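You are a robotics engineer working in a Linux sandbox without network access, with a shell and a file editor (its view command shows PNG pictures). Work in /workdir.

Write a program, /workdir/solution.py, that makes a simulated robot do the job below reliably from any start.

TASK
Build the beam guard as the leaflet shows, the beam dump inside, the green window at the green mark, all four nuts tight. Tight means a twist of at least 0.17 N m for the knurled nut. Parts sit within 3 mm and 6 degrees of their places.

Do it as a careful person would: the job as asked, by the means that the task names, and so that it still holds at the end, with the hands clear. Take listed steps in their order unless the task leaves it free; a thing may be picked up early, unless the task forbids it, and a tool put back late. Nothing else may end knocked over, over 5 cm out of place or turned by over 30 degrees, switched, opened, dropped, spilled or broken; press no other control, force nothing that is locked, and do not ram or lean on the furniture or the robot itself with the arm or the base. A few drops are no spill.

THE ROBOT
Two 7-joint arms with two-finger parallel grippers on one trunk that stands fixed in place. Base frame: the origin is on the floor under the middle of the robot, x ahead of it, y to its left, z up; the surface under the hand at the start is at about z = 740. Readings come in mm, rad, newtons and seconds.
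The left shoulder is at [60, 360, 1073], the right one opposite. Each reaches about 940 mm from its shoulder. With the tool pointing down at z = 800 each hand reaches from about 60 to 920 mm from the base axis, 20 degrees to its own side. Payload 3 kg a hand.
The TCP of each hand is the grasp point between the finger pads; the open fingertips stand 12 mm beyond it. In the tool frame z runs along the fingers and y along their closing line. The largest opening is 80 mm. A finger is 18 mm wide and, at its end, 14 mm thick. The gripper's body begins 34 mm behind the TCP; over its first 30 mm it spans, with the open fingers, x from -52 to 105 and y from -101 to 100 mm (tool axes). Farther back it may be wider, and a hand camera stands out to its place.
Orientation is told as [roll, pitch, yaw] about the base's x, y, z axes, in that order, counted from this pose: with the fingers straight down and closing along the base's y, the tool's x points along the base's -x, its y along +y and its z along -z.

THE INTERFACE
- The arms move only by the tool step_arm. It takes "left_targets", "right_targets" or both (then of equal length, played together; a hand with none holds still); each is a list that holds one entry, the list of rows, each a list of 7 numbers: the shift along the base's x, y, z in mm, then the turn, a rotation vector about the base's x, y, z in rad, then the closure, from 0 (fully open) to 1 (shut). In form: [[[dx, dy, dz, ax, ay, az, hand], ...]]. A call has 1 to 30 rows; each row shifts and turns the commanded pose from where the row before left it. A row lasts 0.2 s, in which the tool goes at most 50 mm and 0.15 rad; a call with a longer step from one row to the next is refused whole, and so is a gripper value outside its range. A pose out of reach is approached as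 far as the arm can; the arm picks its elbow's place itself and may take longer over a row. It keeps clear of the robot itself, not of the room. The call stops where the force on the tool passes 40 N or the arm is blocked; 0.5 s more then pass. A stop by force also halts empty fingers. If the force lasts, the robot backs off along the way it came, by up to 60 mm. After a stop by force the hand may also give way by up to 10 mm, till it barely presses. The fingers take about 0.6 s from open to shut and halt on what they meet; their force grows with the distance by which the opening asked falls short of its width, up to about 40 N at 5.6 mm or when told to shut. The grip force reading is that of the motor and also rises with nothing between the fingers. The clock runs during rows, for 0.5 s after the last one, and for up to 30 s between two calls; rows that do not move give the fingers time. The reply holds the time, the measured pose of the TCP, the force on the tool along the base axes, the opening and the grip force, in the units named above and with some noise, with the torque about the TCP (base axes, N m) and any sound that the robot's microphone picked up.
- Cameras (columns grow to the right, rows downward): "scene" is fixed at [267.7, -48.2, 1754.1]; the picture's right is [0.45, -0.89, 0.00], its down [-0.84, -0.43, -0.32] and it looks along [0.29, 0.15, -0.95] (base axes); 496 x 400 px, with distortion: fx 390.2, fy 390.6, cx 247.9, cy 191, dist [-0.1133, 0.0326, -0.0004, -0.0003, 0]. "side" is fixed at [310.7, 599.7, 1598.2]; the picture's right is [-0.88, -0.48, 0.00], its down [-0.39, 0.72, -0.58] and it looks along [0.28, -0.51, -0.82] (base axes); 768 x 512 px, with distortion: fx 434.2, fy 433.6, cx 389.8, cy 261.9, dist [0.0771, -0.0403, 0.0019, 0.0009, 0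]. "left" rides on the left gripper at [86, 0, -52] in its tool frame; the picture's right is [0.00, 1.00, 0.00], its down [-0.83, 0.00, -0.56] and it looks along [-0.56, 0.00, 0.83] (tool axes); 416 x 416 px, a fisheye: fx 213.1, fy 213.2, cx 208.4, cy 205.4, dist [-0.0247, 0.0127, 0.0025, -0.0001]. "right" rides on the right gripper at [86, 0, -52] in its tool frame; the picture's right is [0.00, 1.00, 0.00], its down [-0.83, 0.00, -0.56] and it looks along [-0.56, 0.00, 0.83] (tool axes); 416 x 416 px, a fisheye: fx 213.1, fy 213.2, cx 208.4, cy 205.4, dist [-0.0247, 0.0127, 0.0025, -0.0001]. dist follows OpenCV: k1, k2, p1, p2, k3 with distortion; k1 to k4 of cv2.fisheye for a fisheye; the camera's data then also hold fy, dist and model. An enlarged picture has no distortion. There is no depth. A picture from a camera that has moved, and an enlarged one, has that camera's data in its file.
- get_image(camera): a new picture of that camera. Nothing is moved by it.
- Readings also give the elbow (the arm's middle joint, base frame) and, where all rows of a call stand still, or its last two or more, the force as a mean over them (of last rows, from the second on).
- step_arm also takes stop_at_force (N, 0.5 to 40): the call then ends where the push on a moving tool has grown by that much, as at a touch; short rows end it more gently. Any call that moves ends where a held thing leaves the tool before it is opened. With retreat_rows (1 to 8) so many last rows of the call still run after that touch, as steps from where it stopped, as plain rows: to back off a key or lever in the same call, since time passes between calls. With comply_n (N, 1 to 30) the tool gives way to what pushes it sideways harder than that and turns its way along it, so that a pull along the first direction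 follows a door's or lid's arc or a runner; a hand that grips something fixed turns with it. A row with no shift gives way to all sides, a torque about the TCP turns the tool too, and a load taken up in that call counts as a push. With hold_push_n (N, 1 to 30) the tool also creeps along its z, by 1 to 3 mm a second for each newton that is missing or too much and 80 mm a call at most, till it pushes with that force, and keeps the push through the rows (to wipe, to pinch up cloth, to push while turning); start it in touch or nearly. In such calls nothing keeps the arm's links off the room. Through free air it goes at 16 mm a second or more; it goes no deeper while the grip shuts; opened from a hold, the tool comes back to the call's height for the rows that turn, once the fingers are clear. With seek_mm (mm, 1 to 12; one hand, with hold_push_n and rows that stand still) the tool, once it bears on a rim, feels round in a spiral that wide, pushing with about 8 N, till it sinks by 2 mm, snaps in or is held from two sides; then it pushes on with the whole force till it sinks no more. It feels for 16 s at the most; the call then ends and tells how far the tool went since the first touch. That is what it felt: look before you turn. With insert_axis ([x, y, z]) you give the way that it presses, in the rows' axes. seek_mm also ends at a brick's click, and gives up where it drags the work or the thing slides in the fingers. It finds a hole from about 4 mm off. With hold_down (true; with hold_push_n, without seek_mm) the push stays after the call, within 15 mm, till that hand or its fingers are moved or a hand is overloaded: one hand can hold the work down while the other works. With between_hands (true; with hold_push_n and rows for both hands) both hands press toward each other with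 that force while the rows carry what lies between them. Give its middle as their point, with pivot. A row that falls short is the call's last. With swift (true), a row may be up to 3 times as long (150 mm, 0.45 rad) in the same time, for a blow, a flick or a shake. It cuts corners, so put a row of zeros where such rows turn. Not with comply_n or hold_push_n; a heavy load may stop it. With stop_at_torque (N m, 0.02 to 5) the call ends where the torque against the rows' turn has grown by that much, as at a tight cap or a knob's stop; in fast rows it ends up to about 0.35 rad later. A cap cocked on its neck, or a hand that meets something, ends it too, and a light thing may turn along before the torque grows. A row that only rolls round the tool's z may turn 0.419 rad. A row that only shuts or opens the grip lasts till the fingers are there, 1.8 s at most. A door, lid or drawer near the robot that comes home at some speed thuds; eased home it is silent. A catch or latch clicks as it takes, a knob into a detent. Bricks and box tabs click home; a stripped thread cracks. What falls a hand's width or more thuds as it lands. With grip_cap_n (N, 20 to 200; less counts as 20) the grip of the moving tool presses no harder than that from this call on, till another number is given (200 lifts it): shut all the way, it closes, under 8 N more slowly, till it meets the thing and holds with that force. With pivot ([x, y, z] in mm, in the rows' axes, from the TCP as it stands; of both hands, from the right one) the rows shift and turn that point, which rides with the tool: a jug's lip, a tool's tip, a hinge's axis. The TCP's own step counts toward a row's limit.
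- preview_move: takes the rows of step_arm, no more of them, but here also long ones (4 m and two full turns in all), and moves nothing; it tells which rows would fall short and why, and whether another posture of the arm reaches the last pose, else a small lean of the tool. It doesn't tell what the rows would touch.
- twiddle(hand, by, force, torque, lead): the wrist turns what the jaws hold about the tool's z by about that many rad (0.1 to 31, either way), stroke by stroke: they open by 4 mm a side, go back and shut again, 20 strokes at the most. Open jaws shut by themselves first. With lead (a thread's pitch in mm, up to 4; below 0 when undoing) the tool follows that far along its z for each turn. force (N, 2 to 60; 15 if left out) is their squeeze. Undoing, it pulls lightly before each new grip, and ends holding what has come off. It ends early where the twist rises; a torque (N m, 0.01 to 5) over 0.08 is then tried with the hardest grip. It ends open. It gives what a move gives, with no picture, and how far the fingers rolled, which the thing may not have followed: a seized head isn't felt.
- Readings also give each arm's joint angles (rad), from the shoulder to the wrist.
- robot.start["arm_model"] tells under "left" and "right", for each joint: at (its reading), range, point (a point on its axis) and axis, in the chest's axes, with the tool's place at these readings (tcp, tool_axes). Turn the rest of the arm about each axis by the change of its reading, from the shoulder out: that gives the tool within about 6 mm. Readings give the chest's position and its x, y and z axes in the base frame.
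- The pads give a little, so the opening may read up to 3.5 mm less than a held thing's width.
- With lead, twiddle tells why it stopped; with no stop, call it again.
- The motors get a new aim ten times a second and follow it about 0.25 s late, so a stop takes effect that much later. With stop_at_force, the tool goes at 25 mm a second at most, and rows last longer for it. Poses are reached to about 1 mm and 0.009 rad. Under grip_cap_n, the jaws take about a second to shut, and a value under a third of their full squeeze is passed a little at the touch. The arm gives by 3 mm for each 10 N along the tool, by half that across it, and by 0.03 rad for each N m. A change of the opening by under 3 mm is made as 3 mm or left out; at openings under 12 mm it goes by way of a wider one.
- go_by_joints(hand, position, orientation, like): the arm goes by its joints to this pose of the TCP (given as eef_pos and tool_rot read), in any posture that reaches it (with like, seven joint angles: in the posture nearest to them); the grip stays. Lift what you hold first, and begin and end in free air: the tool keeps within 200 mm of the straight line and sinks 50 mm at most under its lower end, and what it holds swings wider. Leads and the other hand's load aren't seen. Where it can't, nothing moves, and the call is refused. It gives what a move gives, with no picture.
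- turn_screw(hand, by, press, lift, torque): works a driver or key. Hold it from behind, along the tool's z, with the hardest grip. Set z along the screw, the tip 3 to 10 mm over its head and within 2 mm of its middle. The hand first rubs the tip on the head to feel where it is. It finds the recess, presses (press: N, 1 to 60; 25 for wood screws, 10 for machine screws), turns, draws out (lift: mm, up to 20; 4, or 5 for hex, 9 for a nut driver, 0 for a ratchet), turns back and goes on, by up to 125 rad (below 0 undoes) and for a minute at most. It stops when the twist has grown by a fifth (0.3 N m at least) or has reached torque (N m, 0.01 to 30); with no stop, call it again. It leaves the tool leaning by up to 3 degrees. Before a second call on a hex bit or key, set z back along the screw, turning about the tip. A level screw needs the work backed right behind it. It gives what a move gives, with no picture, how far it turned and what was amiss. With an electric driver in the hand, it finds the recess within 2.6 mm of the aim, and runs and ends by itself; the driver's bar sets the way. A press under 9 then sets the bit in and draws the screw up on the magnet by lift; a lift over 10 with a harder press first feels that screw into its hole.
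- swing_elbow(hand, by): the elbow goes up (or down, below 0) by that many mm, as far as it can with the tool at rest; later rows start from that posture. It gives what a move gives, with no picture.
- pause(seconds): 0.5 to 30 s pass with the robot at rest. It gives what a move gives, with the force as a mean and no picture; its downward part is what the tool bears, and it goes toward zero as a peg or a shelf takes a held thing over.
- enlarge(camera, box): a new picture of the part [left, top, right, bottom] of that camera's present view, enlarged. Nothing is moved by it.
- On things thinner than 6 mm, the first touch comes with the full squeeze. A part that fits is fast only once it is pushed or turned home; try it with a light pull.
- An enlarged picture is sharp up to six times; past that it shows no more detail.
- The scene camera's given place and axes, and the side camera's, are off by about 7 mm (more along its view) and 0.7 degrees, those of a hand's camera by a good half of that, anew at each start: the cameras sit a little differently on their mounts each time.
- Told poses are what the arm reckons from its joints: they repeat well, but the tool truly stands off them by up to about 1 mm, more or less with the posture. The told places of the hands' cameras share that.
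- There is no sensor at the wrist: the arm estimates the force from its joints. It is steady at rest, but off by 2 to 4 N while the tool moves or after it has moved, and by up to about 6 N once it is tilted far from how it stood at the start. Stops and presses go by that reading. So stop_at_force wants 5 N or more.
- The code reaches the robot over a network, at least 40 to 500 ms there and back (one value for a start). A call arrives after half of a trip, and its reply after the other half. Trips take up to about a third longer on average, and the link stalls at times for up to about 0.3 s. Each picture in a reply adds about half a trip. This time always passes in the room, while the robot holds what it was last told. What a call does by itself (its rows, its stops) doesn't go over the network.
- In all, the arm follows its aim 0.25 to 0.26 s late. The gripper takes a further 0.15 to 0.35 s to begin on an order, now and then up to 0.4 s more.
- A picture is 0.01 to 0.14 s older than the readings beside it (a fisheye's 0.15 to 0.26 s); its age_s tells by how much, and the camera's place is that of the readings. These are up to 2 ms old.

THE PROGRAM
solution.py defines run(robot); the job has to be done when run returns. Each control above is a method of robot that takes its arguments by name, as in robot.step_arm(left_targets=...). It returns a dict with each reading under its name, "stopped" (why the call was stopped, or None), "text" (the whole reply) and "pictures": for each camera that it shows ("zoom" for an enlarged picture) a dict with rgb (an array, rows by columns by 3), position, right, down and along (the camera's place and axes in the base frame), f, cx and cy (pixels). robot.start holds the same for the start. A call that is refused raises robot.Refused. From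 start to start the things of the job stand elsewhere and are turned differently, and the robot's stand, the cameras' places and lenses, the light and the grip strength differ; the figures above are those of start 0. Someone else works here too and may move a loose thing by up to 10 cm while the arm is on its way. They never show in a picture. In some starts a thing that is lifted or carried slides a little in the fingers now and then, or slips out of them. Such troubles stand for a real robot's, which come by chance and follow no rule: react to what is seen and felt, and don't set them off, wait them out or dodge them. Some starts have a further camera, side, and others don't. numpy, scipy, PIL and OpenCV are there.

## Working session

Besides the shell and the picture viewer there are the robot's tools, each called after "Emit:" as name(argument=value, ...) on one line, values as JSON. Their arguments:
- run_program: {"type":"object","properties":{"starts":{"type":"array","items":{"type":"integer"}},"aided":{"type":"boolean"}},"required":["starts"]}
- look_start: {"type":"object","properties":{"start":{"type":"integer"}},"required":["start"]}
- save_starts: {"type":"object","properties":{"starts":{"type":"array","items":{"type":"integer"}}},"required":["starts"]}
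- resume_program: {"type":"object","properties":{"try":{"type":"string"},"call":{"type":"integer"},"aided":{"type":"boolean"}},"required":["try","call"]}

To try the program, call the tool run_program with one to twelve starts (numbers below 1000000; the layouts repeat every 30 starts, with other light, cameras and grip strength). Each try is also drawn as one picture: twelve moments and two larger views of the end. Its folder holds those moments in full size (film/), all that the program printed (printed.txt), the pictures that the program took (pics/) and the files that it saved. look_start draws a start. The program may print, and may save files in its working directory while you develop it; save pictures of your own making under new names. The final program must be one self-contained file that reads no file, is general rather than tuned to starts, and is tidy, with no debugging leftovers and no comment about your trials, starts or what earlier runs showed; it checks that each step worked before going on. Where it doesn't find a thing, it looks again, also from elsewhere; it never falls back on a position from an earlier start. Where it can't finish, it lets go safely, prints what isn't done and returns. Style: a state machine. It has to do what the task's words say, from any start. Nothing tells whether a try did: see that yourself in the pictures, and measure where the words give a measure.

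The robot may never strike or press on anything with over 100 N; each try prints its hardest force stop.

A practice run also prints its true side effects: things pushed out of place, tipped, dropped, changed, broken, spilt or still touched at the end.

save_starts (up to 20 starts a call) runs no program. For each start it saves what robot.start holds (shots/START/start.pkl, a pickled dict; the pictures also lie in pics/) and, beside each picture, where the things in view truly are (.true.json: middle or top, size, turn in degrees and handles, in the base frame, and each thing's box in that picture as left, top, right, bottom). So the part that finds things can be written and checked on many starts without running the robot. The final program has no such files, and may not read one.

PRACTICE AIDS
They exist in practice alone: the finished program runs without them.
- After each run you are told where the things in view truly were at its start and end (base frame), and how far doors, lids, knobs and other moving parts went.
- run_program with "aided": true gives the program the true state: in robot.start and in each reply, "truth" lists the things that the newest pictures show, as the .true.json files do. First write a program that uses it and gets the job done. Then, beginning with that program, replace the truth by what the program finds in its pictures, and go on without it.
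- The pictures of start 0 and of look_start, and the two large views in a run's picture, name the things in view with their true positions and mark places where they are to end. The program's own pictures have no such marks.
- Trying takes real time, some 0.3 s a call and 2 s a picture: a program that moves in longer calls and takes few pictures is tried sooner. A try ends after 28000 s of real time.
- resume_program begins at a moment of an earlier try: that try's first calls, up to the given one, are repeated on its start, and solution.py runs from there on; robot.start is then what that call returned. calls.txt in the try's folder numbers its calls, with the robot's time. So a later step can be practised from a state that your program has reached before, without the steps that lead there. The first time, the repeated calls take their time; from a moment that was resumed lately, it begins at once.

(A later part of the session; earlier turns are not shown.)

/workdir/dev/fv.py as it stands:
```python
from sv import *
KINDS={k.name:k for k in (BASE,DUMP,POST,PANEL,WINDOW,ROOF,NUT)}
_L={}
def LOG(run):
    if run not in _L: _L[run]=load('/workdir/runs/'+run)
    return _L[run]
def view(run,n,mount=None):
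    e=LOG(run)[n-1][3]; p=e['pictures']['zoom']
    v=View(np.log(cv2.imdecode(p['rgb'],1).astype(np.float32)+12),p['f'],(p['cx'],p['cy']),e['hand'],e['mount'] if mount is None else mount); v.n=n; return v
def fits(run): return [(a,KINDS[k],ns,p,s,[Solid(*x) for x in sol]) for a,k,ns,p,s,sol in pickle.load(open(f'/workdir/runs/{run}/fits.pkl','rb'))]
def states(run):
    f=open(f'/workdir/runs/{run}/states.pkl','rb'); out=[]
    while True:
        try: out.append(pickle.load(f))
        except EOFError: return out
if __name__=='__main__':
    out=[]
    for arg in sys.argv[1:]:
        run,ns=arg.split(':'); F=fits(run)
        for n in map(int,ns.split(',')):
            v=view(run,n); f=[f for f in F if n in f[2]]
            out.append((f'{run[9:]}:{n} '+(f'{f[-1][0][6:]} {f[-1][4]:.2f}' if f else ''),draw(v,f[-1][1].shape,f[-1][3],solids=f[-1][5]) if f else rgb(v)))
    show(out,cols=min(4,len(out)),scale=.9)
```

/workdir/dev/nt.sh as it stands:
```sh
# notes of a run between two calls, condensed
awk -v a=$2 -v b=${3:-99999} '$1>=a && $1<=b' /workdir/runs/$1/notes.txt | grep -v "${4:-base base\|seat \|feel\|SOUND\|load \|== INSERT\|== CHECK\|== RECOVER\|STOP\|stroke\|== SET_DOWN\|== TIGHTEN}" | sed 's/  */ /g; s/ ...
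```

Emit:
run_program(starts=[85,75,105,114,93,97,101,110,116,119,94,108])

```text
start 85: the program ran to its end; ended at 1680 s after 1046 calls; force stops 0; side effects: none; picture: runs/025_start85/film.png
truly, at the start (base frame, mm): guard base middle [560.0, -35.0, 809.0], turned -100.0 degrees; beam dump middle [718.0, 54.0, 758.0], turned 33.0 degrees; guard panel middle [691.0, -240.0, 798.0], turned -88.0 degrees; guard panel middle [565.0, -244.0, 798.0], turned -88.0 degrees; guard panel middle [649.0, -241.0, 798.0], turned -88.0 degrees; laser window middle [607.0, -242.0, 798.0], turned -88.0 degrees; slotted post middle [695.0, -57.0, 795.0], turned 169.0 degrees; slotted post middle [498.0, -319.0, 795.0], turned 14.0 degrees; slotted post middle [421.0, -314.0, 795.0], turned -140.0 degrees; slotted post middle [466.0, 181.0, 795.0], turned -151.0 degrees; guard roof middle [604.0, 218.0, 755.0], turned 78.0 degrees; knurled nut middle [391.0, 142.0, 747.0], turned -133.0 degrees; knurled nut middle [365.0, 85.0, 747.0], turned 161.0 degrees; knurled nut middle [333.0, -6.0, 747.0], turned 152.0 degrees; knurled nut middle [444.0, -220.0, 747.0], turned 59.0 degrees; scrap tray middle [617.0, 400.0, 752.0], turned -90.0 degrees
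truly, at the end (base frame, mm): guard base middle [559.0, -35.0, 809.0], turned -100.0 degrees; beam dump middle [559.0, -35.0, 766.0], turned 37.0 degrees; guard panel middle [570.0, 26.0, 806.0], turned 169.0 degrees; guard panel middle [547.0, -96.0, 806.0], turned 169.0 degrees; guard panel middle [619.0, -47.0, 806.0], turned -101.0 degrees; laser window middle [499.0, -24.0, 806.0], turned -101.0 degrees; slotted post middle [608.0, -107.0, 804.0], turned 171.0 degrees; slotted post middle [509.0, 38.0, 804.0], turned -10.0 degrees; slotted post middle [631.0, 15.0, 804.0], turned 170.0 degrees; slotted post middle [487.0, -85.0, 804.0], turned 169.0 degrees; guard roof middle [558.0, -36.0, 874.0], turned -10.0 degrees; knurled nut middle [608.0, -107.0, 871.0], turned -135.0 degrees; knurled nut middle [487.0, -85.0, 871.0], turned 1.0 degrees; knurled nut middle [631.0, 15.0, 871.0], turned 106.0 degrees; knurled nut middle [509.0, 37.0, 871.0], turned 61.0 degrees; spacer sleeve middle [390.0, -580.0, 761.0], turned -90.0 degrees
The roof is not where it was seen.
PICK: the roof has slipped out
The nut stops 9 mm over its place.
The beam guard is built and its nuts are tight.

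start 75: the program ran to its end; ended at 1856 s after 995 calls; force stops 0; side effects: none; picture: runs/025_start75/film.png
truly, at the start (base frame, mm): guard base middle [601.0, -57.0, 809.0], turned -90.0 degrees; beam dump middle [714.0, 128.0, 758.0], turned -81.0 degrees; guard panel middle [707.0, -244.0, 798.0], turned -92.0 degrees; guard panel middle [581.0, -240.0, 798.0], turned -92.0 degrees; guard panel middle [665.0, -243.0, 798.0], turned -92.0 degrees; laser window middle [623.0, -241.0, 798.0], turned -92.0 degrees; slotted post middle [651.0, 107.0, 795.0], turned 106.0 degrees; slotted post middle [617.0, -356.0, 795.0], turned 58.0 degrees; slotted post middle [889.0, -201.0, 795.0], turned 123.0 degrees; slotted post middle [654.0, 230.0, 795.0], turned 29.0 degrees; guard roof middle [491.0, 211.0, 755.0], turned -42.0 degrees; knurled nut middle [434.0, 40.0, 755.0], turned -167.0 degrees; knurled nut middle [381.0, 3.0, 747.0], turned 59.0 degrees; knurled nut middle [396.0, -61.0, 747.0], turned 180.0 degrees; knurled nut middle [490.0, -175.0, 747.0], turned 175.0 degrees; panel rack middle [644.0, -242.0, 753.0], turned -92.0 degrees
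truly, at the end (base frame, mm): guard base middle [600.0, -57.0, 809.0], turned -90.0 degrees; beam dump middle [599.0, -57.0, 766.0], turned -65.0 degrees; guard panel middle [601.0, 5.0, 806.0], turned -180.0 degrees; guard panel middle [600.0, -119.0, 806.0], turned -179.0 degrees; guard panel middle [661.0, -57.0, 806.0], turned -90.0 degrees; laser window middle [538.0, -58.0, 806.0], turned -90.0 degrees; slotted post middle [537.0, 5.0, 804.0], turned -180.0 degrees; slotted post middle [538.0, -120.0, 804.0], turned 0.0 degrees; slotted post middle [662.0, -119.0, 804.0], turned -89.0 degrees; slotted post middle [661.0, 5.0, 804.0], turned -1.0 degrees; guard roof middle [600.0, -58.0, 874.0], turned 0.0 degrees; knurled nut middle [661.0, 5.0, 871.0], turned 19.0 degrees; knurled nut middle [538.0, -120.0, 871.0], turned -79.0 degrees; knurled nut middle [537.0, 4.0, 871.0], turned 88.0 degrees; knurled nut middle [662.0, -119.0, 871.0], turned -119.0 degrees; spacer sleeve middle [440.0, -580.0, 761.0], turned -90.0 degrees
The beam guard is built and its nuts are tight.

start 105: the program ran to its end; ended at 1885 s after 1035 calls; force stops 0; side effects: none; picture: runs/025_start105/film.png
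truly, at the start (base frame, mm): guard base middle [601.0, -57.0, 809.0], turned -90.0 degrees; beam dump middle [714.0, 128.0, 758.0], turned -81.0 degrees; guard panel middle [707.0, -244.0, 798.0], turned -92.0 degrees; guard panel middle [581.0, -240.0, 798.0], turned -92.0 degrees; guard panel middle [665.0, -243.0, 798.0], turned -92.0 degrees; laser window middle [623.0, -241.0, 798.0], turned -92.0 degrees; slotted post middle [651.0, 107.0, 795.0], turned 106.0 degrees; slotted post middle [617.0, -356.0, 795.0], turned 58.0 degrees; slotted post middle [889.0, -201.0, 795.0], turned 123.0 degrees; slotted post middle [654.0, 230.0, 795.0], turned 29.0 degrees; guard roof middle [491.0, 211.0, 755.0], turned -42.0 degrees; knurled nut middle [434.0, 40.0, 755.0], turned -167.0 degrees; knurled nut middle [381.0, 3.0, 747.0], turned 59.0 degrees; knurled nut middle [396.0, -61.0, 747.0], turned 180.0 degrees; knurled nut middle [490.0, -175.0, 747.0], turned 175.0 degrees; panel rack middle [644.0, -242.0, 753.0], turned -92.0 degrees
truly, at the end (base frame, mm): guard base middle [599.0, -57.0, 809.0], turned -89.0 degrees; beam dump middle [600.0, -57.0, 766.0], turned -65.0 degrees; guard panel middle [599.0, 5.0, 806.0], turned -179.0 degrees; guard panel middle [601.0, -119.0, 806.0], turned -179.0 degrees; guard panel middle [662.0, -56.0, 806.0], turned -89.0 degrees; laser window middle [537.0, -59.0, 806.0], turned -90.0 degrees; slotted post middle [537.0, 4.0, 804.0], turned -179.0 degrees; slotted post middle [538.0, -120.0, 804.0], turned 1.0 degrees; slotted post middle [663.0, -119.0, 804.0], turned 90.0 degrees; slotted post middle [661.0, 6.0, 804.0], turned -178.0 degrees; guard roof middle [599.0, -57.0, 874.0], turned -89.0 degrees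; knurled nut middle [661.0, 6.0, 871.0], turned 20.0 degrees; knurled nut middle [662.0, -118.0, 871.0], turned -65.0 degrees; knurled nut middle [537.0, 4.0, 871.0], turned 61.0 degrees; knurled nut middle [538.0, -120.0, 871.0], turned 156.0 degrees; spacer sleeve middle [440.0, -580.0, 761.0], turned -90.0 degrees
The nut stops 8 mm over its place.
The nut stops 9 mm over its place.
The beam guard is built and its nuts are tight.

start 114: the program ran to its end; ended at 1764 s after 1005 calls; force stops 0; side effects: none; picture: runs/025_start114/film.png
truly, at the start (base frame, mm): guard base middle [492.0, -112.0, 809.0], turned -89.0 degrees; beam dump middle [622.0, 94.0, 758.0], turned -10.0 degrees; guard panel middle [586.0, -299.0, 798.0], turned -94.0 degrees; guard panel middle [460.0, -289.0, 798.0], turned -94.0 degrees; guard panel middle [544.0, -296.0, 798.0], turned -94.0 degrees; laser window middle [502.0, -293.0, 798.0], turned -94.0 degrees; slotted post middle [370.0, -385.0, 795.0], turned 123.0 degrees; slotted post middle [288.0, 0.0, 795.0], turned 108.0 degrees; slotted post middle [314.0, -380.0, 795.0], turned -106.0 degrees; slotted post middle [557.0, 67.0, 795.0], turned -122.0 degrees; guard roof middle [400.0, 153.0, 755.0], turned -129.0 degrees; knurled nut middle [362.0, -17.0, 755.0], turned -90.0 degrees; knurled nut middle [362.0, -59.0, 755.0], turned -90.0 degrees; knurled nut middle [309.0, -119.0, 747.0], turned 157.0 degrees; knurled nut middle [398.0, -283.0, 747.0], turned 110.0 degrees; guard leaflet middle [792.0, -148.0, 873.0], turned -91.0 degrees
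truly, at the end (base frame, mm): guard base middle [492.0, -112.0, 809.0], turned -89.0 degrees; beam dump middle [492.0, -112.0, 766.0], turned 39.0 degrees; guard panel middle [491.0, -50.0, 806.0], turned 1.0 degrees; guard panel middle [554.0, -110.0, 806.0], turned -89.0 degrees; guard panel middle [495.0, -174.0, 806.0], turned -179.0 degrees; laser window middle [430.0, -113.0, 806.0], turned -89.0 degrees; slotted post middle [555.0, -172.0, 804.0], turned -178.0 degrees; slotted post middle [552.0, -48.0, 804.0], turned -88.0 degrees; slotted post middle [431.0, -175.0, 804.0], turned 0.0 degrees; slotted post middle [428.0, -51.0, 804.0], turned -87.0 degrees; guard roof middle [493.0, -112.0, 874.0], turned -88.0 degrees; knurled nut middle [428.0, -51.0, 871.0], turned 115.0 degrees; knurled nut middle [552.0, -48.0, 871.0], turned 13.0 degrees; knurled nut middle [431.0, -175.0, 871.0], turned -50.0 degrees; knurled nut middle [555.0, -172.0, 871.0], turned 124.0 degrees; vee block middle [463.0, -569.0, 762.0], turned 0.0 degrees
The nut stops 8 mm over its place.
The nut stops 8 mm over its place.
The beam guard is built and its nuts are tight.

start 93: the program ran to its end; ended at 2057 s after 1185 calls; force stops 0; side effects: none; picture: runs/025_start93/film.png
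truly, at the start (base frame, mm): guard base middle [634.0, -49.0, 809.0], turned -84.0 degrees; beam dump middle [648.0, 205.0, 758.0], turned 81.0 degrees; guard panel middle [729.0, -252.0, 798.0], turned -86.0 degrees; guard panel middle [603.0, -260.0, 798.0], turned -86.0 degrees; guard panel middle [687.0, -255.0, 798.0], turned -86.0 degrees; laser window middle [645.0, -258.0, 798.0], turned -86.0 degrees; slotted post middle [458.0, -290.0, 795.0], turned 85.0 degrees; slotted post middle [631.0, -363.0, 795.0], turned -74.0 degrees; slotted post middle [430.0, -155.0, 795.0], turned 20.0 degrees; slotted post middle [754.0, 302.0, 795.0], turned 3.0 degrees; guard roof middle [487.0, 202.0, 755.0], turned -49.0 degrees; knurled nut middle [390.0, 28.0, 747.0], turned -59.0 degrees; knurled nut middle [494.0, 1.0, 755.0], turned -97.0 degrees; knurled nut middle [387.0, -32.0, 747.0], turned 155.0 degrees; knurled nut middle [410.0, -103.0, 747.0], turned 160.0 degrees; end stop middle [617.0, -430.0, 767.0], turned 0.0 degrees
truly, at the end (base frame, mm): guard base middle [633.0, -49.0, 809.0], turned -84.0 degrees; beam dump middle [633.0, -49.0, 766.0], turned 42.0 degrees; guard panel middle [628.0, 13.0, 806.0], turned -174.0 degrees; guard panel middle [640.0, -111.0, 806.0], turned -174.0 degrees; guard panel middle [696.0, -43.0, 806.0], turned -84.0 degrees; laser window middle [572.0, -56.0, 806.0], turned -84.0 degrees; slotted post middle [701.0, -104.0, 804.0], turned 6.0 degrees; slotted post middle [578.0, -117.0, 804.0], turned -175.0 degrees; slotted post middle [565.0, 6.0, 804.0], turned 96.0 degrees; slotted post middle [689.0, 19.0, 804.0], turned 6.0 degrees; guard roof middle [634.0, -49.0, 874.0], turned -174.0 degrees; knurled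 nut middle [565.0, 6.0, 871.0], turned -122.0 degrees; knurled nut middle [688.0, 19.0, 871.0], turned -129.0 degrees; knurled nut middle [578.0, -117.0, 871.0], turned -76.0 degrees; knurled nut middle [701.0, -104.0, 871.0], turned -167.0 degrees; spacer sleeve middle [440.0, -580.0, 761.0], turned -90.0 degrees
PICK: the green window has slipped out
INSERT: the roof has slipped out
INSERT: the nut has slipped out
The nut stops 9 mm over its place.
INSERT: the nut has slipped out
The nut stops 9 mm over its place.
The beam guard is built and its nuts are tight.

start 97: the program ran to its end; ended at 1607 s after 1064 calls; force stops 0; side effects: none; picture: runs/025_start97/film.png
truly, at the start (base frame, mm): guard base middle [581.0, -114.0, 809.0], turned -90.0 degrees; beam dump middle [627.0, 50.0, 758.0], turned 37.0 degrees; guard panel middle [610.0, -285.0, 798.0], turned -90.0 degrees; guard panel middle [484.0, -285.0, 798.0], turned -90.0 degrees; guard panel middle [568.0, -285.0, 798.0], turned -90.0 degrees; laser window middle [526.0, -285.0, 798.0], turned -90.0 degrees; slotted post middle [396.0, -303.0, 795.0], turned 173.0 degrees; slotted post middle [431.0, -6.0, 795.0], turned 41.0 degrees; slotted post middle [454.0, -401.0, 795.0], turned 44.0 degrees; slotted post middle [556.0, 18.0, 795.0], turned -114.0 degrees; guard roof middle [439.0, 165.0, 755.0], turned -70.0 degrees; knurled nut middle [288.0, 12.0, 747.0], turned -32.0 degrees; knurled nut middle [309.0, -46.0, 747.0], turned 165.0 degrees; knurled nut middle [370.0, -240.0, 756.0], turned 177.0 degrees; knurled nut middle [443.0, -105.0, 747.0], turned -92.0 degrees; end stop middle [517.0, -480.0, 767.0], turned 0.0 degrees
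truly, at the end (base frame, mm): guard base middle [580.0, -113.0, 809.0], turned -90.0 degrees; beam dump middle [581.0, -113.0, 766.0], turned -142.0 degrees; guard panel middle [580.0, -175.0, 806.0], turned 179.0 degrees; guard panel middle [642.0, -114.0, 806.0], turned -90.0 degrees; guard panel middle [581.0, -51.0, 806.0], turned 179.0 degrees; laser window middle [519.0, -114.0, 806.0], turned -90.0 degrees; slotted post middle [519.0, -175.0, 804.0], turned 90.0 degrees; slotted post middle [519.0, -51.0, 804.0], turned 1.0 degrees; slotted post middle [642.0, -176.0, 804.0], turned -1.0 degrees; slotted post middle [643.0, -52.0, 804.0], turned -89.0 degrees; guard roof middle [581.0, -113.0, 874.0], turned -90.0 degrees; knurled nut middle [518.0, -175.0, 871.0], turned 157.0 degrees; knurled nut middle [519.0, -51.0, 871.0], turned 12.0 degrees; knurled nut middle [643.0, -52.0, 871.0], turned 87.0 degrees; knurled nut middle [642.0, -176.0, 871.0], turned -58.0 degrees; vee block middle [463.0, -569.0, 762.0], turned 0.0 degrees
The roof is not where it was seen.
The nut stops 8 mm over its place.
The nut stops 7 mm over its place.
The nut stops 7 mm over its place.
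The nut stops 7 mm over its place.
The beam guard is built and its nuts are tight.

start 101: the program ran to its end; ended at 1736 s after 1142 calls; force stops 0; side effects: none; picture: runs/025_start101/film.png
truly, at the start (base frame, mm): guard base middle [546.0, -30.0, 809.0], turned 38.0 degrees; beam dump middle [533.0, 265.0, 758.0], turned -99.0 degrees; guard panel middle [614.0, -236.0, 798.0], turned -88.0 degrees; guard panel middle [488.0, -241.0, 798.0], turned -88.0 degrees; guard panel middle [572.0, -238.0, 798.0], turned -88.0 degrees; laser window middle [530.0, -239.0, 798.0], turned -88.0 degrees; slotted post middle [385.0, -316.0, 795.0], turned 103.0 degrees; slotted post middle [413.0, -243.0, 795.0], turned 155.0 degrees; slotted post middle [278.0, -108.0, 795.0], turned -126.0 degrees; slotted post middle [536.0, 165.0, 795.0], turned -10.0 degrees; guard roof middle [370.0, 224.0, 755.0], turned 73.0 degrees; knurled nut middle [285.0, -21.0, 747.0], turned -161.0 degrees; knurled nut middle [390.0, 11.0, 755.0], turned -31.0 degrees; knurled nut middle [402.0, -57.0, 752.0], turned 91.0 degrees; knurled nut middle [342.0, -191.0, 747.0], turned -104.0 degrees; panel rack middle [551.0, -239.0, 753.0], turned -88.0 degrees
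truly, at the end (base frame, mm): guard base middle [543.0, -31.0, 809.0], turned 40.0 degrees; beam dump middle [543.0, -31.0, 766.0], turned -125.0 degrees; guard panel middle [504.0, 16.0, 806.0], turned -140.0 degrees; guard panel middle [591.0, 7.0, 806.0], turned -50.0 degrees; guard panel middle [496.0, -72.0, 806.0], turned -50.0 degrees; laser window middle [583.0, -78.0, 806.0], turned -140.0 degrees; slotted post middle [630.0, -39.0, 804.0], turned 129.0 degrees; slotted post middle [535.0, -119.0, 804.0], turned 130.0 degrees; slotted post middle [551.0, 56.0, 804.0], turned -51.0 degrees; slotted post middle [456.0, -24.0, 804.0], turned 40.0 degrees; guard roof middle [543.0, -31.0, 874.0], turned 130.0 degrees; knurled nut middle [456.0, -24.0, 871.0], turned 101.0 degrees; knurled nut middle [631.0, -39.0, 871.0], turned -105.0 degrees; knurled nut middle [535.0, -119.0, 871.0], turned 37.0 degrees; knurled nut middle [551.0, 56.0, 871.0], turned -130.0 degrees; spacer sleeve middle [340.0, -580.0, 761.0], turned -90.0 degrees
INSERT: the beam dump has slipped out
solution.py:1221: UserWarning: Gimbal lock detected. Setting third angle to zero since it is not possible to uniquely determine all angles.
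  state = getattr(self, state.name.lower())()
The beam dump is not where it was seen.
The blue panel is not where it was seen.
The beam guard is built and its nuts are tight.

start 110: the program ran to its end; ended at 2440 s after 1207 calls; force stops 0; side effects: none; picture: runs/025_start110/film.png
truly, at the start (base frame, mm): guard base middle [607.0, 23.0, 809.0], turned -88.0 degrees; beam dump middle [739.0, 210.0, 758.0], turned -81.0 degrees; guard panel middle [676.0, -174.0, 798.0], turned -97.0 degrees; guard panel middle [551.0, -159.0, 798.0], turned -97.0 degrees; guard panel middle [635.0, -169.0, 798.0], turned -97.0 degrees; laser window middle [593.0, -164.0, 798.0], turned -97.0 degrees; slotted post middle [703.0, -297.0, 795.0], turned 36.0 degrees; slotted post middle [405.0, -226.0, 795.0], turned 96.0 degrees; slotted post middle [488.0, -188.0, 795.0], turned 107.0 degrees; slotted post middle [514.0, 149.0, 795.0], turned -79.0 degrees; guard roof middle [488.0, 286.0, 755.0], turned 70.0 degrees; knurled nut middle [388.0, 75.0, 747.0], turned 163.0 degrees; knurled nut middle [444.0, 72.0, 755.0], turned -90.0 degrees; knurled nut middle [359.0, 22.0, 747.0], turned -179.0 degrees; knurled nut middle [402.0, -60.0, 747.0], turned 93.0 degrees; end stop middle [617.0, -380.0, 767.0], turned 0.0 degrees
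truly, at the end (base frame, mm): guard base middle [607.0, 23.0, 809.0], turned -88.0 degrees; beam dump middle [607.0, 24.0, 766.0], turned -153.0 degrees; guard panel middle [605.0, 86.0, 806.0], turned -177.0 degrees; guard panel middle [669.0, 27.0, 807.0], turned -178.0 degrees; guard panel middle [610.0, -38.0, 806.0], turned -177.0 degrees; laser window middle [546.0, 22.0, 806.0], turned -88.0 degrees; slotted post middle [548.0, -41.0, 804.0], turned -88.0 degrees; slotted post middle [543.0, 83.0, 804.0], turned 92.0 degrees; slotted post middle [672.0, -35.0, 804.0], turned 92.0 degrees; slotted post middle [666.0, 88.0, 804.0], turned 2.0 degrees; guard roof middle [607.0, 23.0, 875.0], turned 92.0 degrees; knurled nut middle [666.0, 88.0, 872.0], turned 25.0 degrees; knurled nut middle [672.0, -36.0, 872.0], turned -150.0 degrees; knurled nut middle [548.0, -41.0, 871.0], turned -95.0 degrees; knurled nut middle [542.0, 83.0, 871.0], turned 75.0 degrees; spacer sleeve middle [440.0, -570.0, 761.0], turned -90.0 degrees
The blue panel is not where it was seen.
The blue panel is not where it was seen.
The blue panel is not where it was seen.
The blue panel is not where it was seen.
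PLAN: no blue panel is to be had
The blue panel is not where it was seen.
The nut stops 7 mm over its place.
The nut stops 7 mm over its place.
The nut stops 8 mm over its place.
The nut stops 7 mm over its place.
The nut is not where it was seen.
The beam guard is built and its nuts are tight.

start 116: the program ran to its end; ended at 1554 s after 1007 calls; force stops 0; side effects: none; picture: runs/025_start116/film.png
truly, at the start (base frame, mm): guard base middle [570.0, -76.0, 809.0], turned -1.0 degrees; beam dump middle [648.0, 140.0, 758.0], turned -55.0 degrees; guard panel middle [636.0, -284.0, 798.0], turned -103.0 degrees; guard panel middle [514.0, -255.0, 798.0], turned -103.0 degrees; guard panel middle [596.0, -274.0, 798.0], turned -103.0 degrees; laser window middle [555.0, -264.0, 798.0], turned -103.0 degrees; slotted post middle [570.0, -394.0, 795.0], turned -74.0 degrees; slotted post middle [361.0, -288.0, 795.0], turned -170.0 degrees; slotted post middle [443.0, -290.0, 795.0], turned -52.0 degrees; slotted post middle [637.0, 211.0, 795.0], turned 1.0 degrees; guard roof middle [494.0, 162.0, 755.0], turned 138.0 degrees; knurled nut middle [346.0, 120.0, 747.0], turned 164.0 degrees; knurled nut middle [446.0, -69.0, 747.0], turned -22.0 degrees; knurled nut middle [344.0, -119.0, 747.0], turned 128.0 degrees; knurled nut middle [373.0, -200.0, 747.0], turned 109.0 degrees; end stop middle [567.0, -480.0, 767.0], turned 0.0 degrees
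truly, at the end (base frame, mm): guard base middle [570.0, -76.0, 809.0], turned -1.0 degrees; beam dump middle [571.0, -76.0, 766.0], turned -116.0 degrees; guard panel middle [632.0, -77.0, 806.0], turned -91.0 degrees; guard panel middle [508.0, -75.0, 806.0], turned -91.0 degrees; guard panel middle [571.0, -14.0, 806.0], turned 179.0 degrees; laser window middle [570.0, -138.0, 806.0], turned 179.0 degrees; slotted post middle [507.0, -137.0, 804.0], turned -91.0 degrees; slotted post middle [633.0, -15.0, 804.0], turned 180.0 degrees; slotted post middle [631.0, -139.0, 804.0], turned -1.0 degrees; slotted post middle [510.0, -13.0, 804.0], turned -1.0 degrees; guard roof middle [571.0, -77.0, 874.0], turned -91.0 degrees; knurled nut middle [507.0, -137.0, 871.0], turned 1.0 degrees; knurled nut middle [509.0, -13.0, 871.0], turned 0.0 degrees; knurled nut middle [631.0, -139.0, 871.0], turned -14.0 degrees; knurled nut middle [633.0, -15.0, 871.0], turned 22.0 degrees; spacer sleeve middle [390.0, -630.0, 761.0], turned -90.0 degrees
The roof is not where it was seen.
The nut stops 11 mm over its place.
The beam guard is built and its nuts are tight.

start 119: the program ran to its end; ended at 1656 s after 1003 calls; force stops 0; side effects: none; picture: runs/025_start119/film.png
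truly, at the start (base frame, mm): guard base middle [611.0, -95.0, 809.0], turned -99.0 degrees; beam dump middle [667.0, 69.0, 758.0], turned 105.0 degrees; guard panel middle [703.0, -315.0, 798.0], turned -94.0 degrees; guard panel middle [577.0, -306.0, 798.0], turned -94.0 degrees; guard panel middle [661.0, -312.0, 798.0], turned -94.0 degrees; laser window middle [619.0, -309.0, 798.0], turned -94.0 degrees; slotted post middle [444.0, -289.0, 795.0], turned -172.0 degrees; slotted post middle [618.0, -419.0, 795.0], turned -30.0 degrees; slotted post middle [449.0, -370.0, 795.0], turned -142.0 degrees; slotted post middle [701.0, 130.0, 795.0], turned 56.0 degrees; guard roof middle [524.0, 126.0, 755.0], turned -1.0 degrees; knurled nut middle [394.0, 74.0, 747.0], turned -168.0 degrees; knurled nut middle [458.0, -83.0, 755.0], turned -113.0 degrees; knurled nut middle [391.0, -79.0, 747.0], turned 175.0 degrees; knurled nut middle [473.0, -238.0, 747.0], turned 136.0 degrees; nut board middle [459.0, -84.0, 747.0], turned -87.0 degrees
truly, at the end (base frame, mm): guard base middle [610.0, -96.0, 809.0], turned -99.0 degrees; beam dump middle [610.0, -95.0, 766.0], turned 171.0 degrees; guard panel middle [622.0, -34.0, 806.0], turned 171.0 degrees; guard panel middle [600.0, -158.0, 806.0], turned 170.0 degrees; guard panel middle [671.0, -105.0, 806.0], turned -100.0 degrees; laser window middle [549.0, -86.0, 806.0], turned -99.0 degrees; slotted post middle [681.0, -44.0, 804.0], turned 81.0 degrees; slotted post middle [539.0, -147.0, 804.0], turned -99.0 degrees; slotted post middle [661.0, -167.0, 804.0], turned -98.0 degrees; slotted post middle [559.0, -25.0, 804.0], turned 82.0 degrees; guard roof middle [610.0, -96.0, 874.0], turned -99.0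 degrees; knurled nut middle [661.0, -167.0, 871.0], turned 16.0 degrees; knurled nut middle [681.0, -45.0, 871.0], turned -49.0 degrees; knurled nut middle [539.0, -147.0, 871.0], turned 36.0 degrees; knurled nut middle [559.0, -25.0, 871.0], turned 134.0 degrees; spacer sleeve middle [440.0, -630.0, 761.0], turned -90.0 degrees
INSERT: the post has slipped out
The post stops 12 mm over its place.
PICK: the nut has slipped out
The beam guard is built and its nuts are tight.

start 94: the program ran to its end; ended at 1647 s after 1018 calls; force stops 0; side effects: none; picture: runs/025_start94/film.png
truly, at the start (base frame, mm): guard base middle [693.0, -34.0, 809.0], turned -68.0 degrees; beam dump middle [785.0, 123.0, 758.0], turned -101.0 degrees; guard panel middle [744.0, -241.0, 798.0], turned -92.0 degrees; guard panel middle [618.0, -238.0, 798.0], turned -92.0 degrees; guard panel middle [702.0, -240.0, 798.0], turned -92.0 degrees; laser window middle [660.0, -239.0, 798.0], turned -92.0 degrees; slotted post middle [457.0, -203.0, 795.0], turned -59.0 degrees; slotted post middle [518.0, -369.0, 795.0], turned 105.0 degrees; slotted post middle [731.0, -355.0, 795.0], turned 51.0 degrees; slotted post middle [759.0, 196.0, 795.0], turned 172.0 degrees; guard roof middle [583.0, 204.0, 755.0], turned -118.0 degrees; knurled nut middle [426.0, 140.0, 747.0], turned 123.0 degrees; knurled nut middle [462.0, 22.0, 747.0], turned 174.0 degrees; knurled nut middle [450.0, -62.0, 747.0], turned 124.0 degrees; knurled nut middle [543.0, -197.0, 747.0], turned -41.0 degrees; nut board middle [512.0, -30.0, 747.0], turned -90.0 degrees
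truly, at the end (base frame, mm): guard base middle [691.0, -34.0, 809.0], turned -68.0 degrees; beam dump middle [691.0, -34.0, 766.0], turned 26.0 degrees; guard panel middle [669.0, 23.0, 806.0], turned -158.0 degrees; guard panel middle [716.0, -91.0, 806.0], turned -158.0 degrees; guard panel middle [749.0, -10.0, 806.0], turned 113.0 degrees; laser window middle [635.0, -58.0, 806.0], turned -67.0 degrees; slotted post middle [611.0, 0.0, 804.0], turned 23.0 degrees; slotted post middle [658.0, -114.0, 804.0], turned 112.0 degrees; slotted post middle [773.0, -67.0, 804.0], turned 23.0 degrees; slotted post middle [725.0, 47.0, 804.0], turned -157.0 degrees; guard roof middle [691.0, -33.0, 874.0], turned -68.0 degrees; knurled nut middle [610.0, 0.0, 871.0], turned 19.0 degrees; knurled nut middle [772.0, -67.0, 871.0], turned 75.0 degrees; knurled nut middle [725.0, 47.0, 871.0], turned 108.0 degrees; knurled nut middle [658.0, -115.0, 871.0], turned 36.0 degrees; spacer sleeve middle [490.0, -580.0, 761.0], turned -90.0 degrees
The nut stops 8 mm over its place.
The beam guard is built and its nuts are tight.

start 108: the program ran to its end; ended at 1475 s after 973 calls; force stops 0; side effects: none; picture: runs/025_start108/film.png
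truly, at the start (base frame, mm): guard base middle [512.0, -89.0, 809.0], turned -93.0 degrees; beam dump middle [612.0, 72.0, 758.0], turned -108.0 degrees; guard panel middle [646.0, -287.0, 798.0], turned -91.0 degrees; guard panel middle [520.0, -286.0, 798.0], turned -91.0 degrees; guard panel middle [604.0, -287.0, 798.0], turned -91.0 degrees; laser window middle [562.0, -287.0, 798.0], turned -91.0 degrees; slotted post middle [322.0, -270.0, 795.0], turned 175.0 degrees; slotted post middle [654.0, -157.0, 795.0], turned 171.0 degrees; slotted post middle [439.0, -275.0, 795.0], turned 118.0 degrees; slotted post middle [540.0, 35.0, 795.0], turned 94.0 degrees; guard roof middle [405.0, 171.0, 755.0], turned -22.0 degrees; knurled nut middle [380.0, -15.0, 755.0], turned -88.0 degrees; knurled nut middle [299.0, -20.0, 747.0], turned 45.0 degrees; knurled nut middle [382.0, -99.0, 755.0], turned -88.0 degrees; knurled nut middle [338.0, -196.0, 747.0], turned -69.0 degrees; end stop middle [517.0, -480.0, 767.0], turned 0.0 degrees
truly, at the end (base frame, mm): guard base middle [512.0, -89.0, 809.0], turned -93.0 degrees; beam dump middle [513.0, -89.0, 766.0], turned -171.0 degrees; guard panel middle [509.0, -151.0, 806.0], turned 177.0 degrees; guard panel middle [515.0, -28.0, 806.0], turned 177.0 degrees; guard panel middle [575.0, -92.0, 806.0], turned -93.0 degrees; laser window middle [451.0, -85.0, 806.0], turned -93.0 degrees; slotted post middle [453.0, -24.0, 804.0], turned 177.0 degrees; slotted post middle [577.0, -31.0, 804.0], turned -2.0 degrees; slotted post middle [571.0, -155.0, 804.0], turned 86.0 degrees; slotted post middle [447.0, -148.0, 804.0], turned 177.0 degrees; guard roof middle [511.0, -89.0, 874.0], turned -93.0 degrees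; knurled nut middle [571.0, -155.0, 871.0], turned -82.0 degrees; knurled nut middle [447.0, -148.0, 871.0], turned -19.0 degrees; knurled nut middle [453.0, -24.0, 871.0], turned -149.0 degrees; knurled nut middle [577.0, -31.0, 871.0], turned -151.0 degrees; vee block middle [463.0, -569.0, 762.0], turned 0.0 degrees
The beam dump stops 4 mm over its place.
The beam guard is built and its nuts are tight.
```

```bash
cd /workdir/dev; W=190 sh nt.sh 025_start110 190 620
```

```text
193 417 == PICK post left [513.98 148.38 850.64 -0 0 -79] -> [665 87 858 -0 0 2] strain 5.2
202 438 loose post 0.84 [514.14 148.08 849 0 11]
206 444 loose post 0.92 [514.03 148.28 849 0 11]
231 493 == PICK blue panel right [550.72 -157.35 850.41 0 -0 83] -> [610 -39 858 -0 0 2] strain 6.9
240 513 PRINT The blue panel is not where it was seen.
240 513 loose anel 0.78 [551.1 -157.53 848 0 83]
240 513 == SEARCH
261 542 hunt 0.65 0.27 21s
261 542 strays blue panel [667. -172. 798.][10 0 83] [619 -221 797][-0 0 179]
261 542 == PICK blue panel right [634.84 -168.26 849.04 -0 -0 83 ] -> [609 -38 857 -0 0 2] strain 8.1
266 578 loose anel 0.74 [634.61 -167.96 849 0 83]
270 584 loose anel 0.79 [634.64 -167.91 849 -0 83]
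292 627 == PICK blue panel right [676.47 -172.6 848.83 -0 -0 83] -> [604 85 857 -0 0 2] strain 10.7
297 637 PRINT The blue panel is not where it was seen.
297 637 loose anel 0.82 [676.09 -172.85 848 -0 83]
297 637 == SEARCH
318 665 hunt 0.79 0.24 27s
318 665 strays blue panel [676. -173. 797.][0 -0 83]
318 665 == PICK blue panel right [675.79 -172.71 849.44 0 -0 83 ] -> [604 85 857 -0 0 2] strain 9.2
323 707 PRINT The blue panel is not where it was seen.
323 707 loose anel 0.78 [676.21 -172.98 849 0 83]
323 707 == SEARCH
344 735 hunt 0.85 0.71 0.25 25s
344 735 strays blue panel [612. -28. 807.][11 -0 3] [676 -173 798][-0 -0 83]
344 735 == PICK blue panel right [675.94 -172.89 849.26 9 0 83] -> [604 85 857 -0 0 2] strain 6.2
349 775 loose anel 0.77 [676.09 -173.06 849 0 83]
349 775 == PICK blue panel right [676.07 -173.11 849.59 0 0 83] -> [604 85 857 -0 0 2] strain 4.1
354 782 loose anel 0.79 [675.97 -172.96 849 0 83 ]
358 788 loose anel 0.84 [676.07 -172.96 849 0 82]
383 835 == PICK blue panel right [612.49 -38.2 858.4 11 -0 2] -> [668 25 858 0 0 92] strain 13.0
388 842 loose anel 0.79 [612.5 -37.52 858 -0 2]
394 852 PRINT The blue panel is not where it was seen.
394 852 loose anel 1.00 [615.68 -38.1 857 0 2]
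394 852 == SEARCH
416 879 hunt 14s
416 879 strays blue panel
416 879 PRINT PLAN: no blue panel is to be had
420 908 == SURVEY
440 930 parts anel[618 -100 850 0] ndow[593 -163 849 0] roof[487 285 771 0] nut[388 76 755 0] nut[402 -60 755 0] nut[359 22 755 0] nut[444 73 763 0] leaf [892. -644. 1.] [889 617 -0] [911 11
440 930 == PICK blue panel right [618.13 -100.36 849.9 -0 -0 83] -> [669 25 859 0 0 92] strain 9.9
449 966 PRINT The blue panel is not where it was seen.
449 966 loose anel 0.11 [617.17 -100.81 850 -0 78]
449 966 == SEARCH
470 994 hunt 0.83 0.62 0.42 18s
470 994 strays blue panel [551. -158. 797.][2 -90 81] [551 -158 797][0 -0 83] [638 -182 766][-89 4 -7]
470 994 == PICK blue panel right [544.93 -209.49 797. -1 89 -98] -> [668 26 879 0 0 92] strain 18.3
476 1031 loose anel 0.70 [545. -209.06 797 -89 111]
481 1041 loose anel 0.74 [545.31 -208.94 797 -89 148]
505 1091 == PICK green window right [592.92 -162.91 849.03 -0 0 82] -> [544 21 857 0 0 92] strain 3.9
510 1098 loose ndow 0.57 [593.15 -162.61 849 -0 83]
514 1105 loose ndow 0.57 [592.8 -162.96 850 -0 83]
540 1152 == PICK roof left [487.14 285.16 770.66 -0 -0 -19 ] -> [606 23 890 -0 0 2] strain 8.2
549 1173 loose roof 0.72 [487.6 285.47 769 0 70]
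555 1186 loose roof 0.73 [487.97 285.45 770 -0 70]
577 1225 == PICK nut left [401.88 -59.69 754.94 -0 0 -150 ] -> [542 81 884 -0 -0 -162] strain 3.5
582 1238 loose nut 0.91 [401.74 -60.35 754 -0 -0 ]
586 1248 loose nut 0.85 [401.31 -60.53 753 -2 -0]
603 1276 PRINT The nut stops 7 mm over its place.
616 1294 PRINT The nut stops 7 mm over its place.
```

View /workdir/runs/025_start110/film.png

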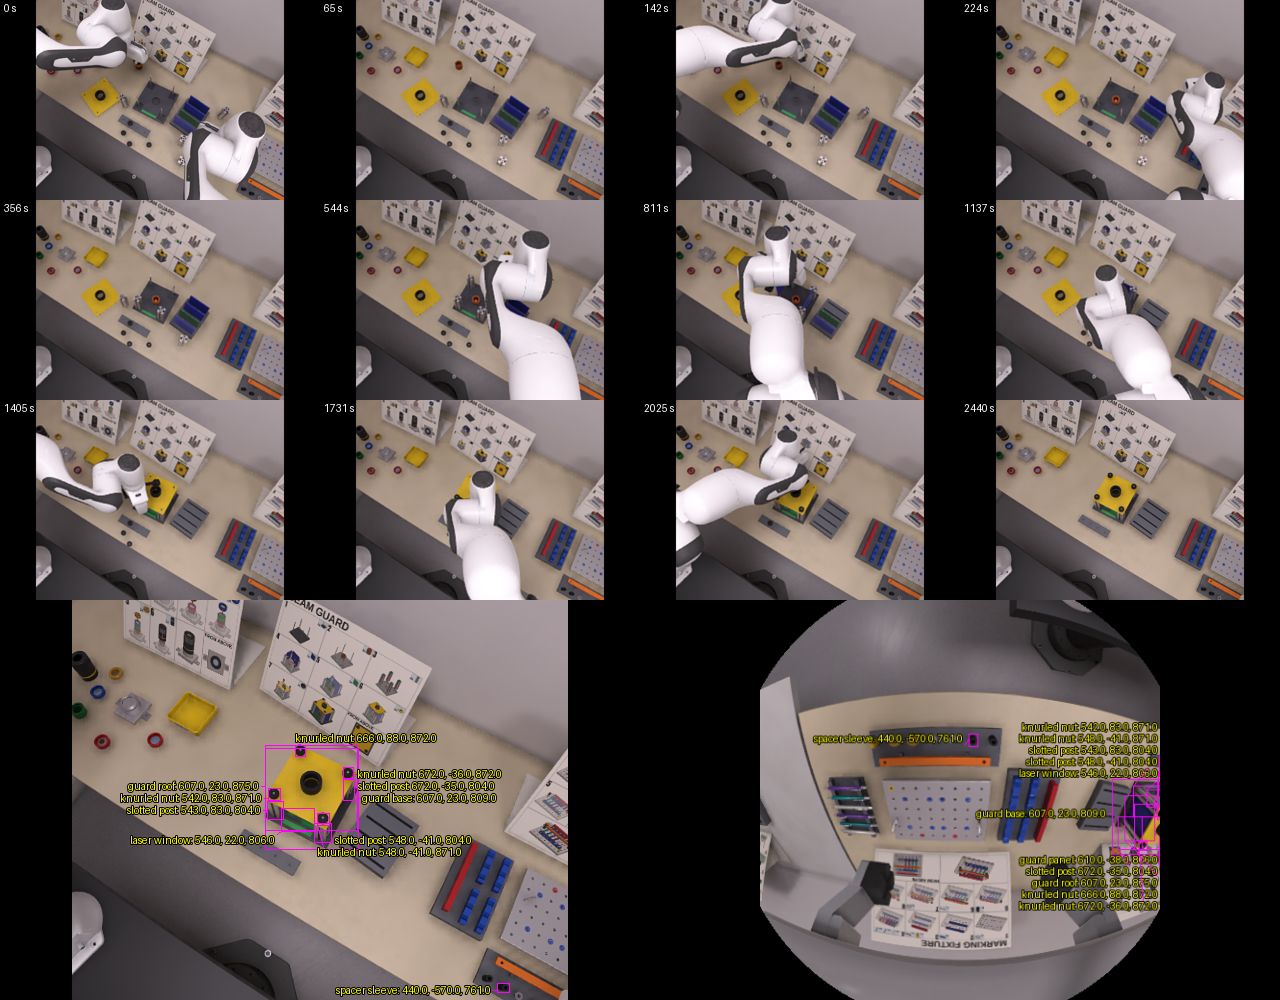

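```bash
cd /workdir/dev; cat st.py; grep -n "parts\|mount" ../runs/025_start110/notes.txt | cut -c1-400; python3 fv.py 025_start110:238,240,295,297,321,323,347,349
```

```text
from rp import *
def job_at(run,n,state='plan'):
    s=[s for s in states(run) if s['n']==n and s['state']==state][-1]
    j=Job(Replay(run,n)); b=j.bench; B=s['bench']; b.base=B['base']; b.fitted={SEATS[i]:p for i,p in B['fitted']}
    b.loose=[Thing(KINDS[k],p) for k,p in B['loose']]; b.leaflets=[Thing(LEAFLET,p) for p in B['leaflets']]; b.room=np.full((200,300),99.)
    for a,m in zip(j.arms,s['mounts']): a.mount=m; a.calibrated=True; a.read([e[3] for e in LOG(run)[:n] if 'left_eef_pos' in e[3]][-1]); a.aim=a.pose
    return j
def surveys(run):
    """stitched views of each survey: list of (call, views)"""
    L=LOG(run); out=[]
    for s in states(run):
        if s['state']=='survey':
            ns=[i for i in range(s['n']+1,min(s['n']+45,len(L)+1)) if L[i-1][1]=='enlarge' and L[i-1][0]=='survey'][:16]
            if len(ns)<16: continue
            M=dict(zip(('left','right'),states(run)[-1]['mounts']))
            out.append((s['n'],[stitch([view(run,n) for n in ns[i:i+4]],M[L[ns[i]-1][2]['camera']]) for i in range(0,16,4)]))
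    return out
def crop(v,c,r,size=300,im=None):
    u=v.project(np.array([c],float))[0]; k=r*v.f/norm(v.eye-c); im=rgb(v) if im is None else im
    M=np.array([[size/2/k,0,size/2-u[0]*size/2/k],[0,size/2/k,size/2-u[1]*size/2/k]]); return cv2.warpAffine(im,M,(size,size),flags=cv2.INTER_CUBIC)
def looks(run,kinds=('survey','search')):
    """(state record, four stitched views) of each survey and search"""
    L=LOG(run); out=[]; ST=states(run)
    for s,nx in zip(ST,ST[1:]):
        if s['state'] in kinds:
            ns=[i for i in range(s['n']+1,nx['n']+1) if L[i-1][1]=='enlarge'][:16]
            M=dict(zip(('left','right'),ST[-1]['mounts']))
            if len(ns)==16: out.append((s,nx,lambda ns=ns,M=M:[stitch([view(run,n) for n in ns[i:i+4]],M[L[ns[i]-1][2]['camera']]) for i in range(0,16,4)]))
    return out
def bench_of(s):
    b=Bench(); B=s['bench']; b.base=B['base']; b.fitted={SEATS[i]:p for i,p in B['fitted']}
    b.loose=[Thing(KINDS[k],p) for k,p in B['loose']]; b.leaflets=[Thing(LEAFLET,p) for p in B['leaflets']]; b.room=np.full((200,300),99.) if B['room'] is None else B['room'].astype(float)
    return b
3:32 58    mount left [-1.2  -1.02 -4.23  0.14 -0.13 -0.13] [607.15  22.58 754.    -0.    -0.   -87.51]
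4:44 88    mount right [-4.57 -2.11  3.85  0.02 -0.21 -0.69] [606.72  23.68 754.    -0.    -0.   -87.49]
5:44 88    parts post[514 148 851   0] post[ 703 -297  850    0] post[ 488 -187  850    0] post[ 405 -226  851    0] anel[ 676 -173  849    0] anel[ 551 -157  850    0] anel[ 635 -168  849    0] ndow[ 552 -157  857    0] roof[487 285 770   0] dump[738 210 777   0] nut[388  76 755   8] nut[443  73 763   6] nut[359  22 754   0] nut[402 -60 754   0] leaf [ 892. -644.    1.] [889. 617.  -0.] [911. 117
127:440 930    parts anel[ 618 -100  850    0] ndow[ 593 -163  849    0] roof[487 285 771   0] nut[388  76 755   0] nut[402 -60 755   0] nut[359  22 755   0] nut[444  73 763   0] leaf [ 892. -644.    1.] [889. 617.  -0.] [911. 117.  -7.]
```

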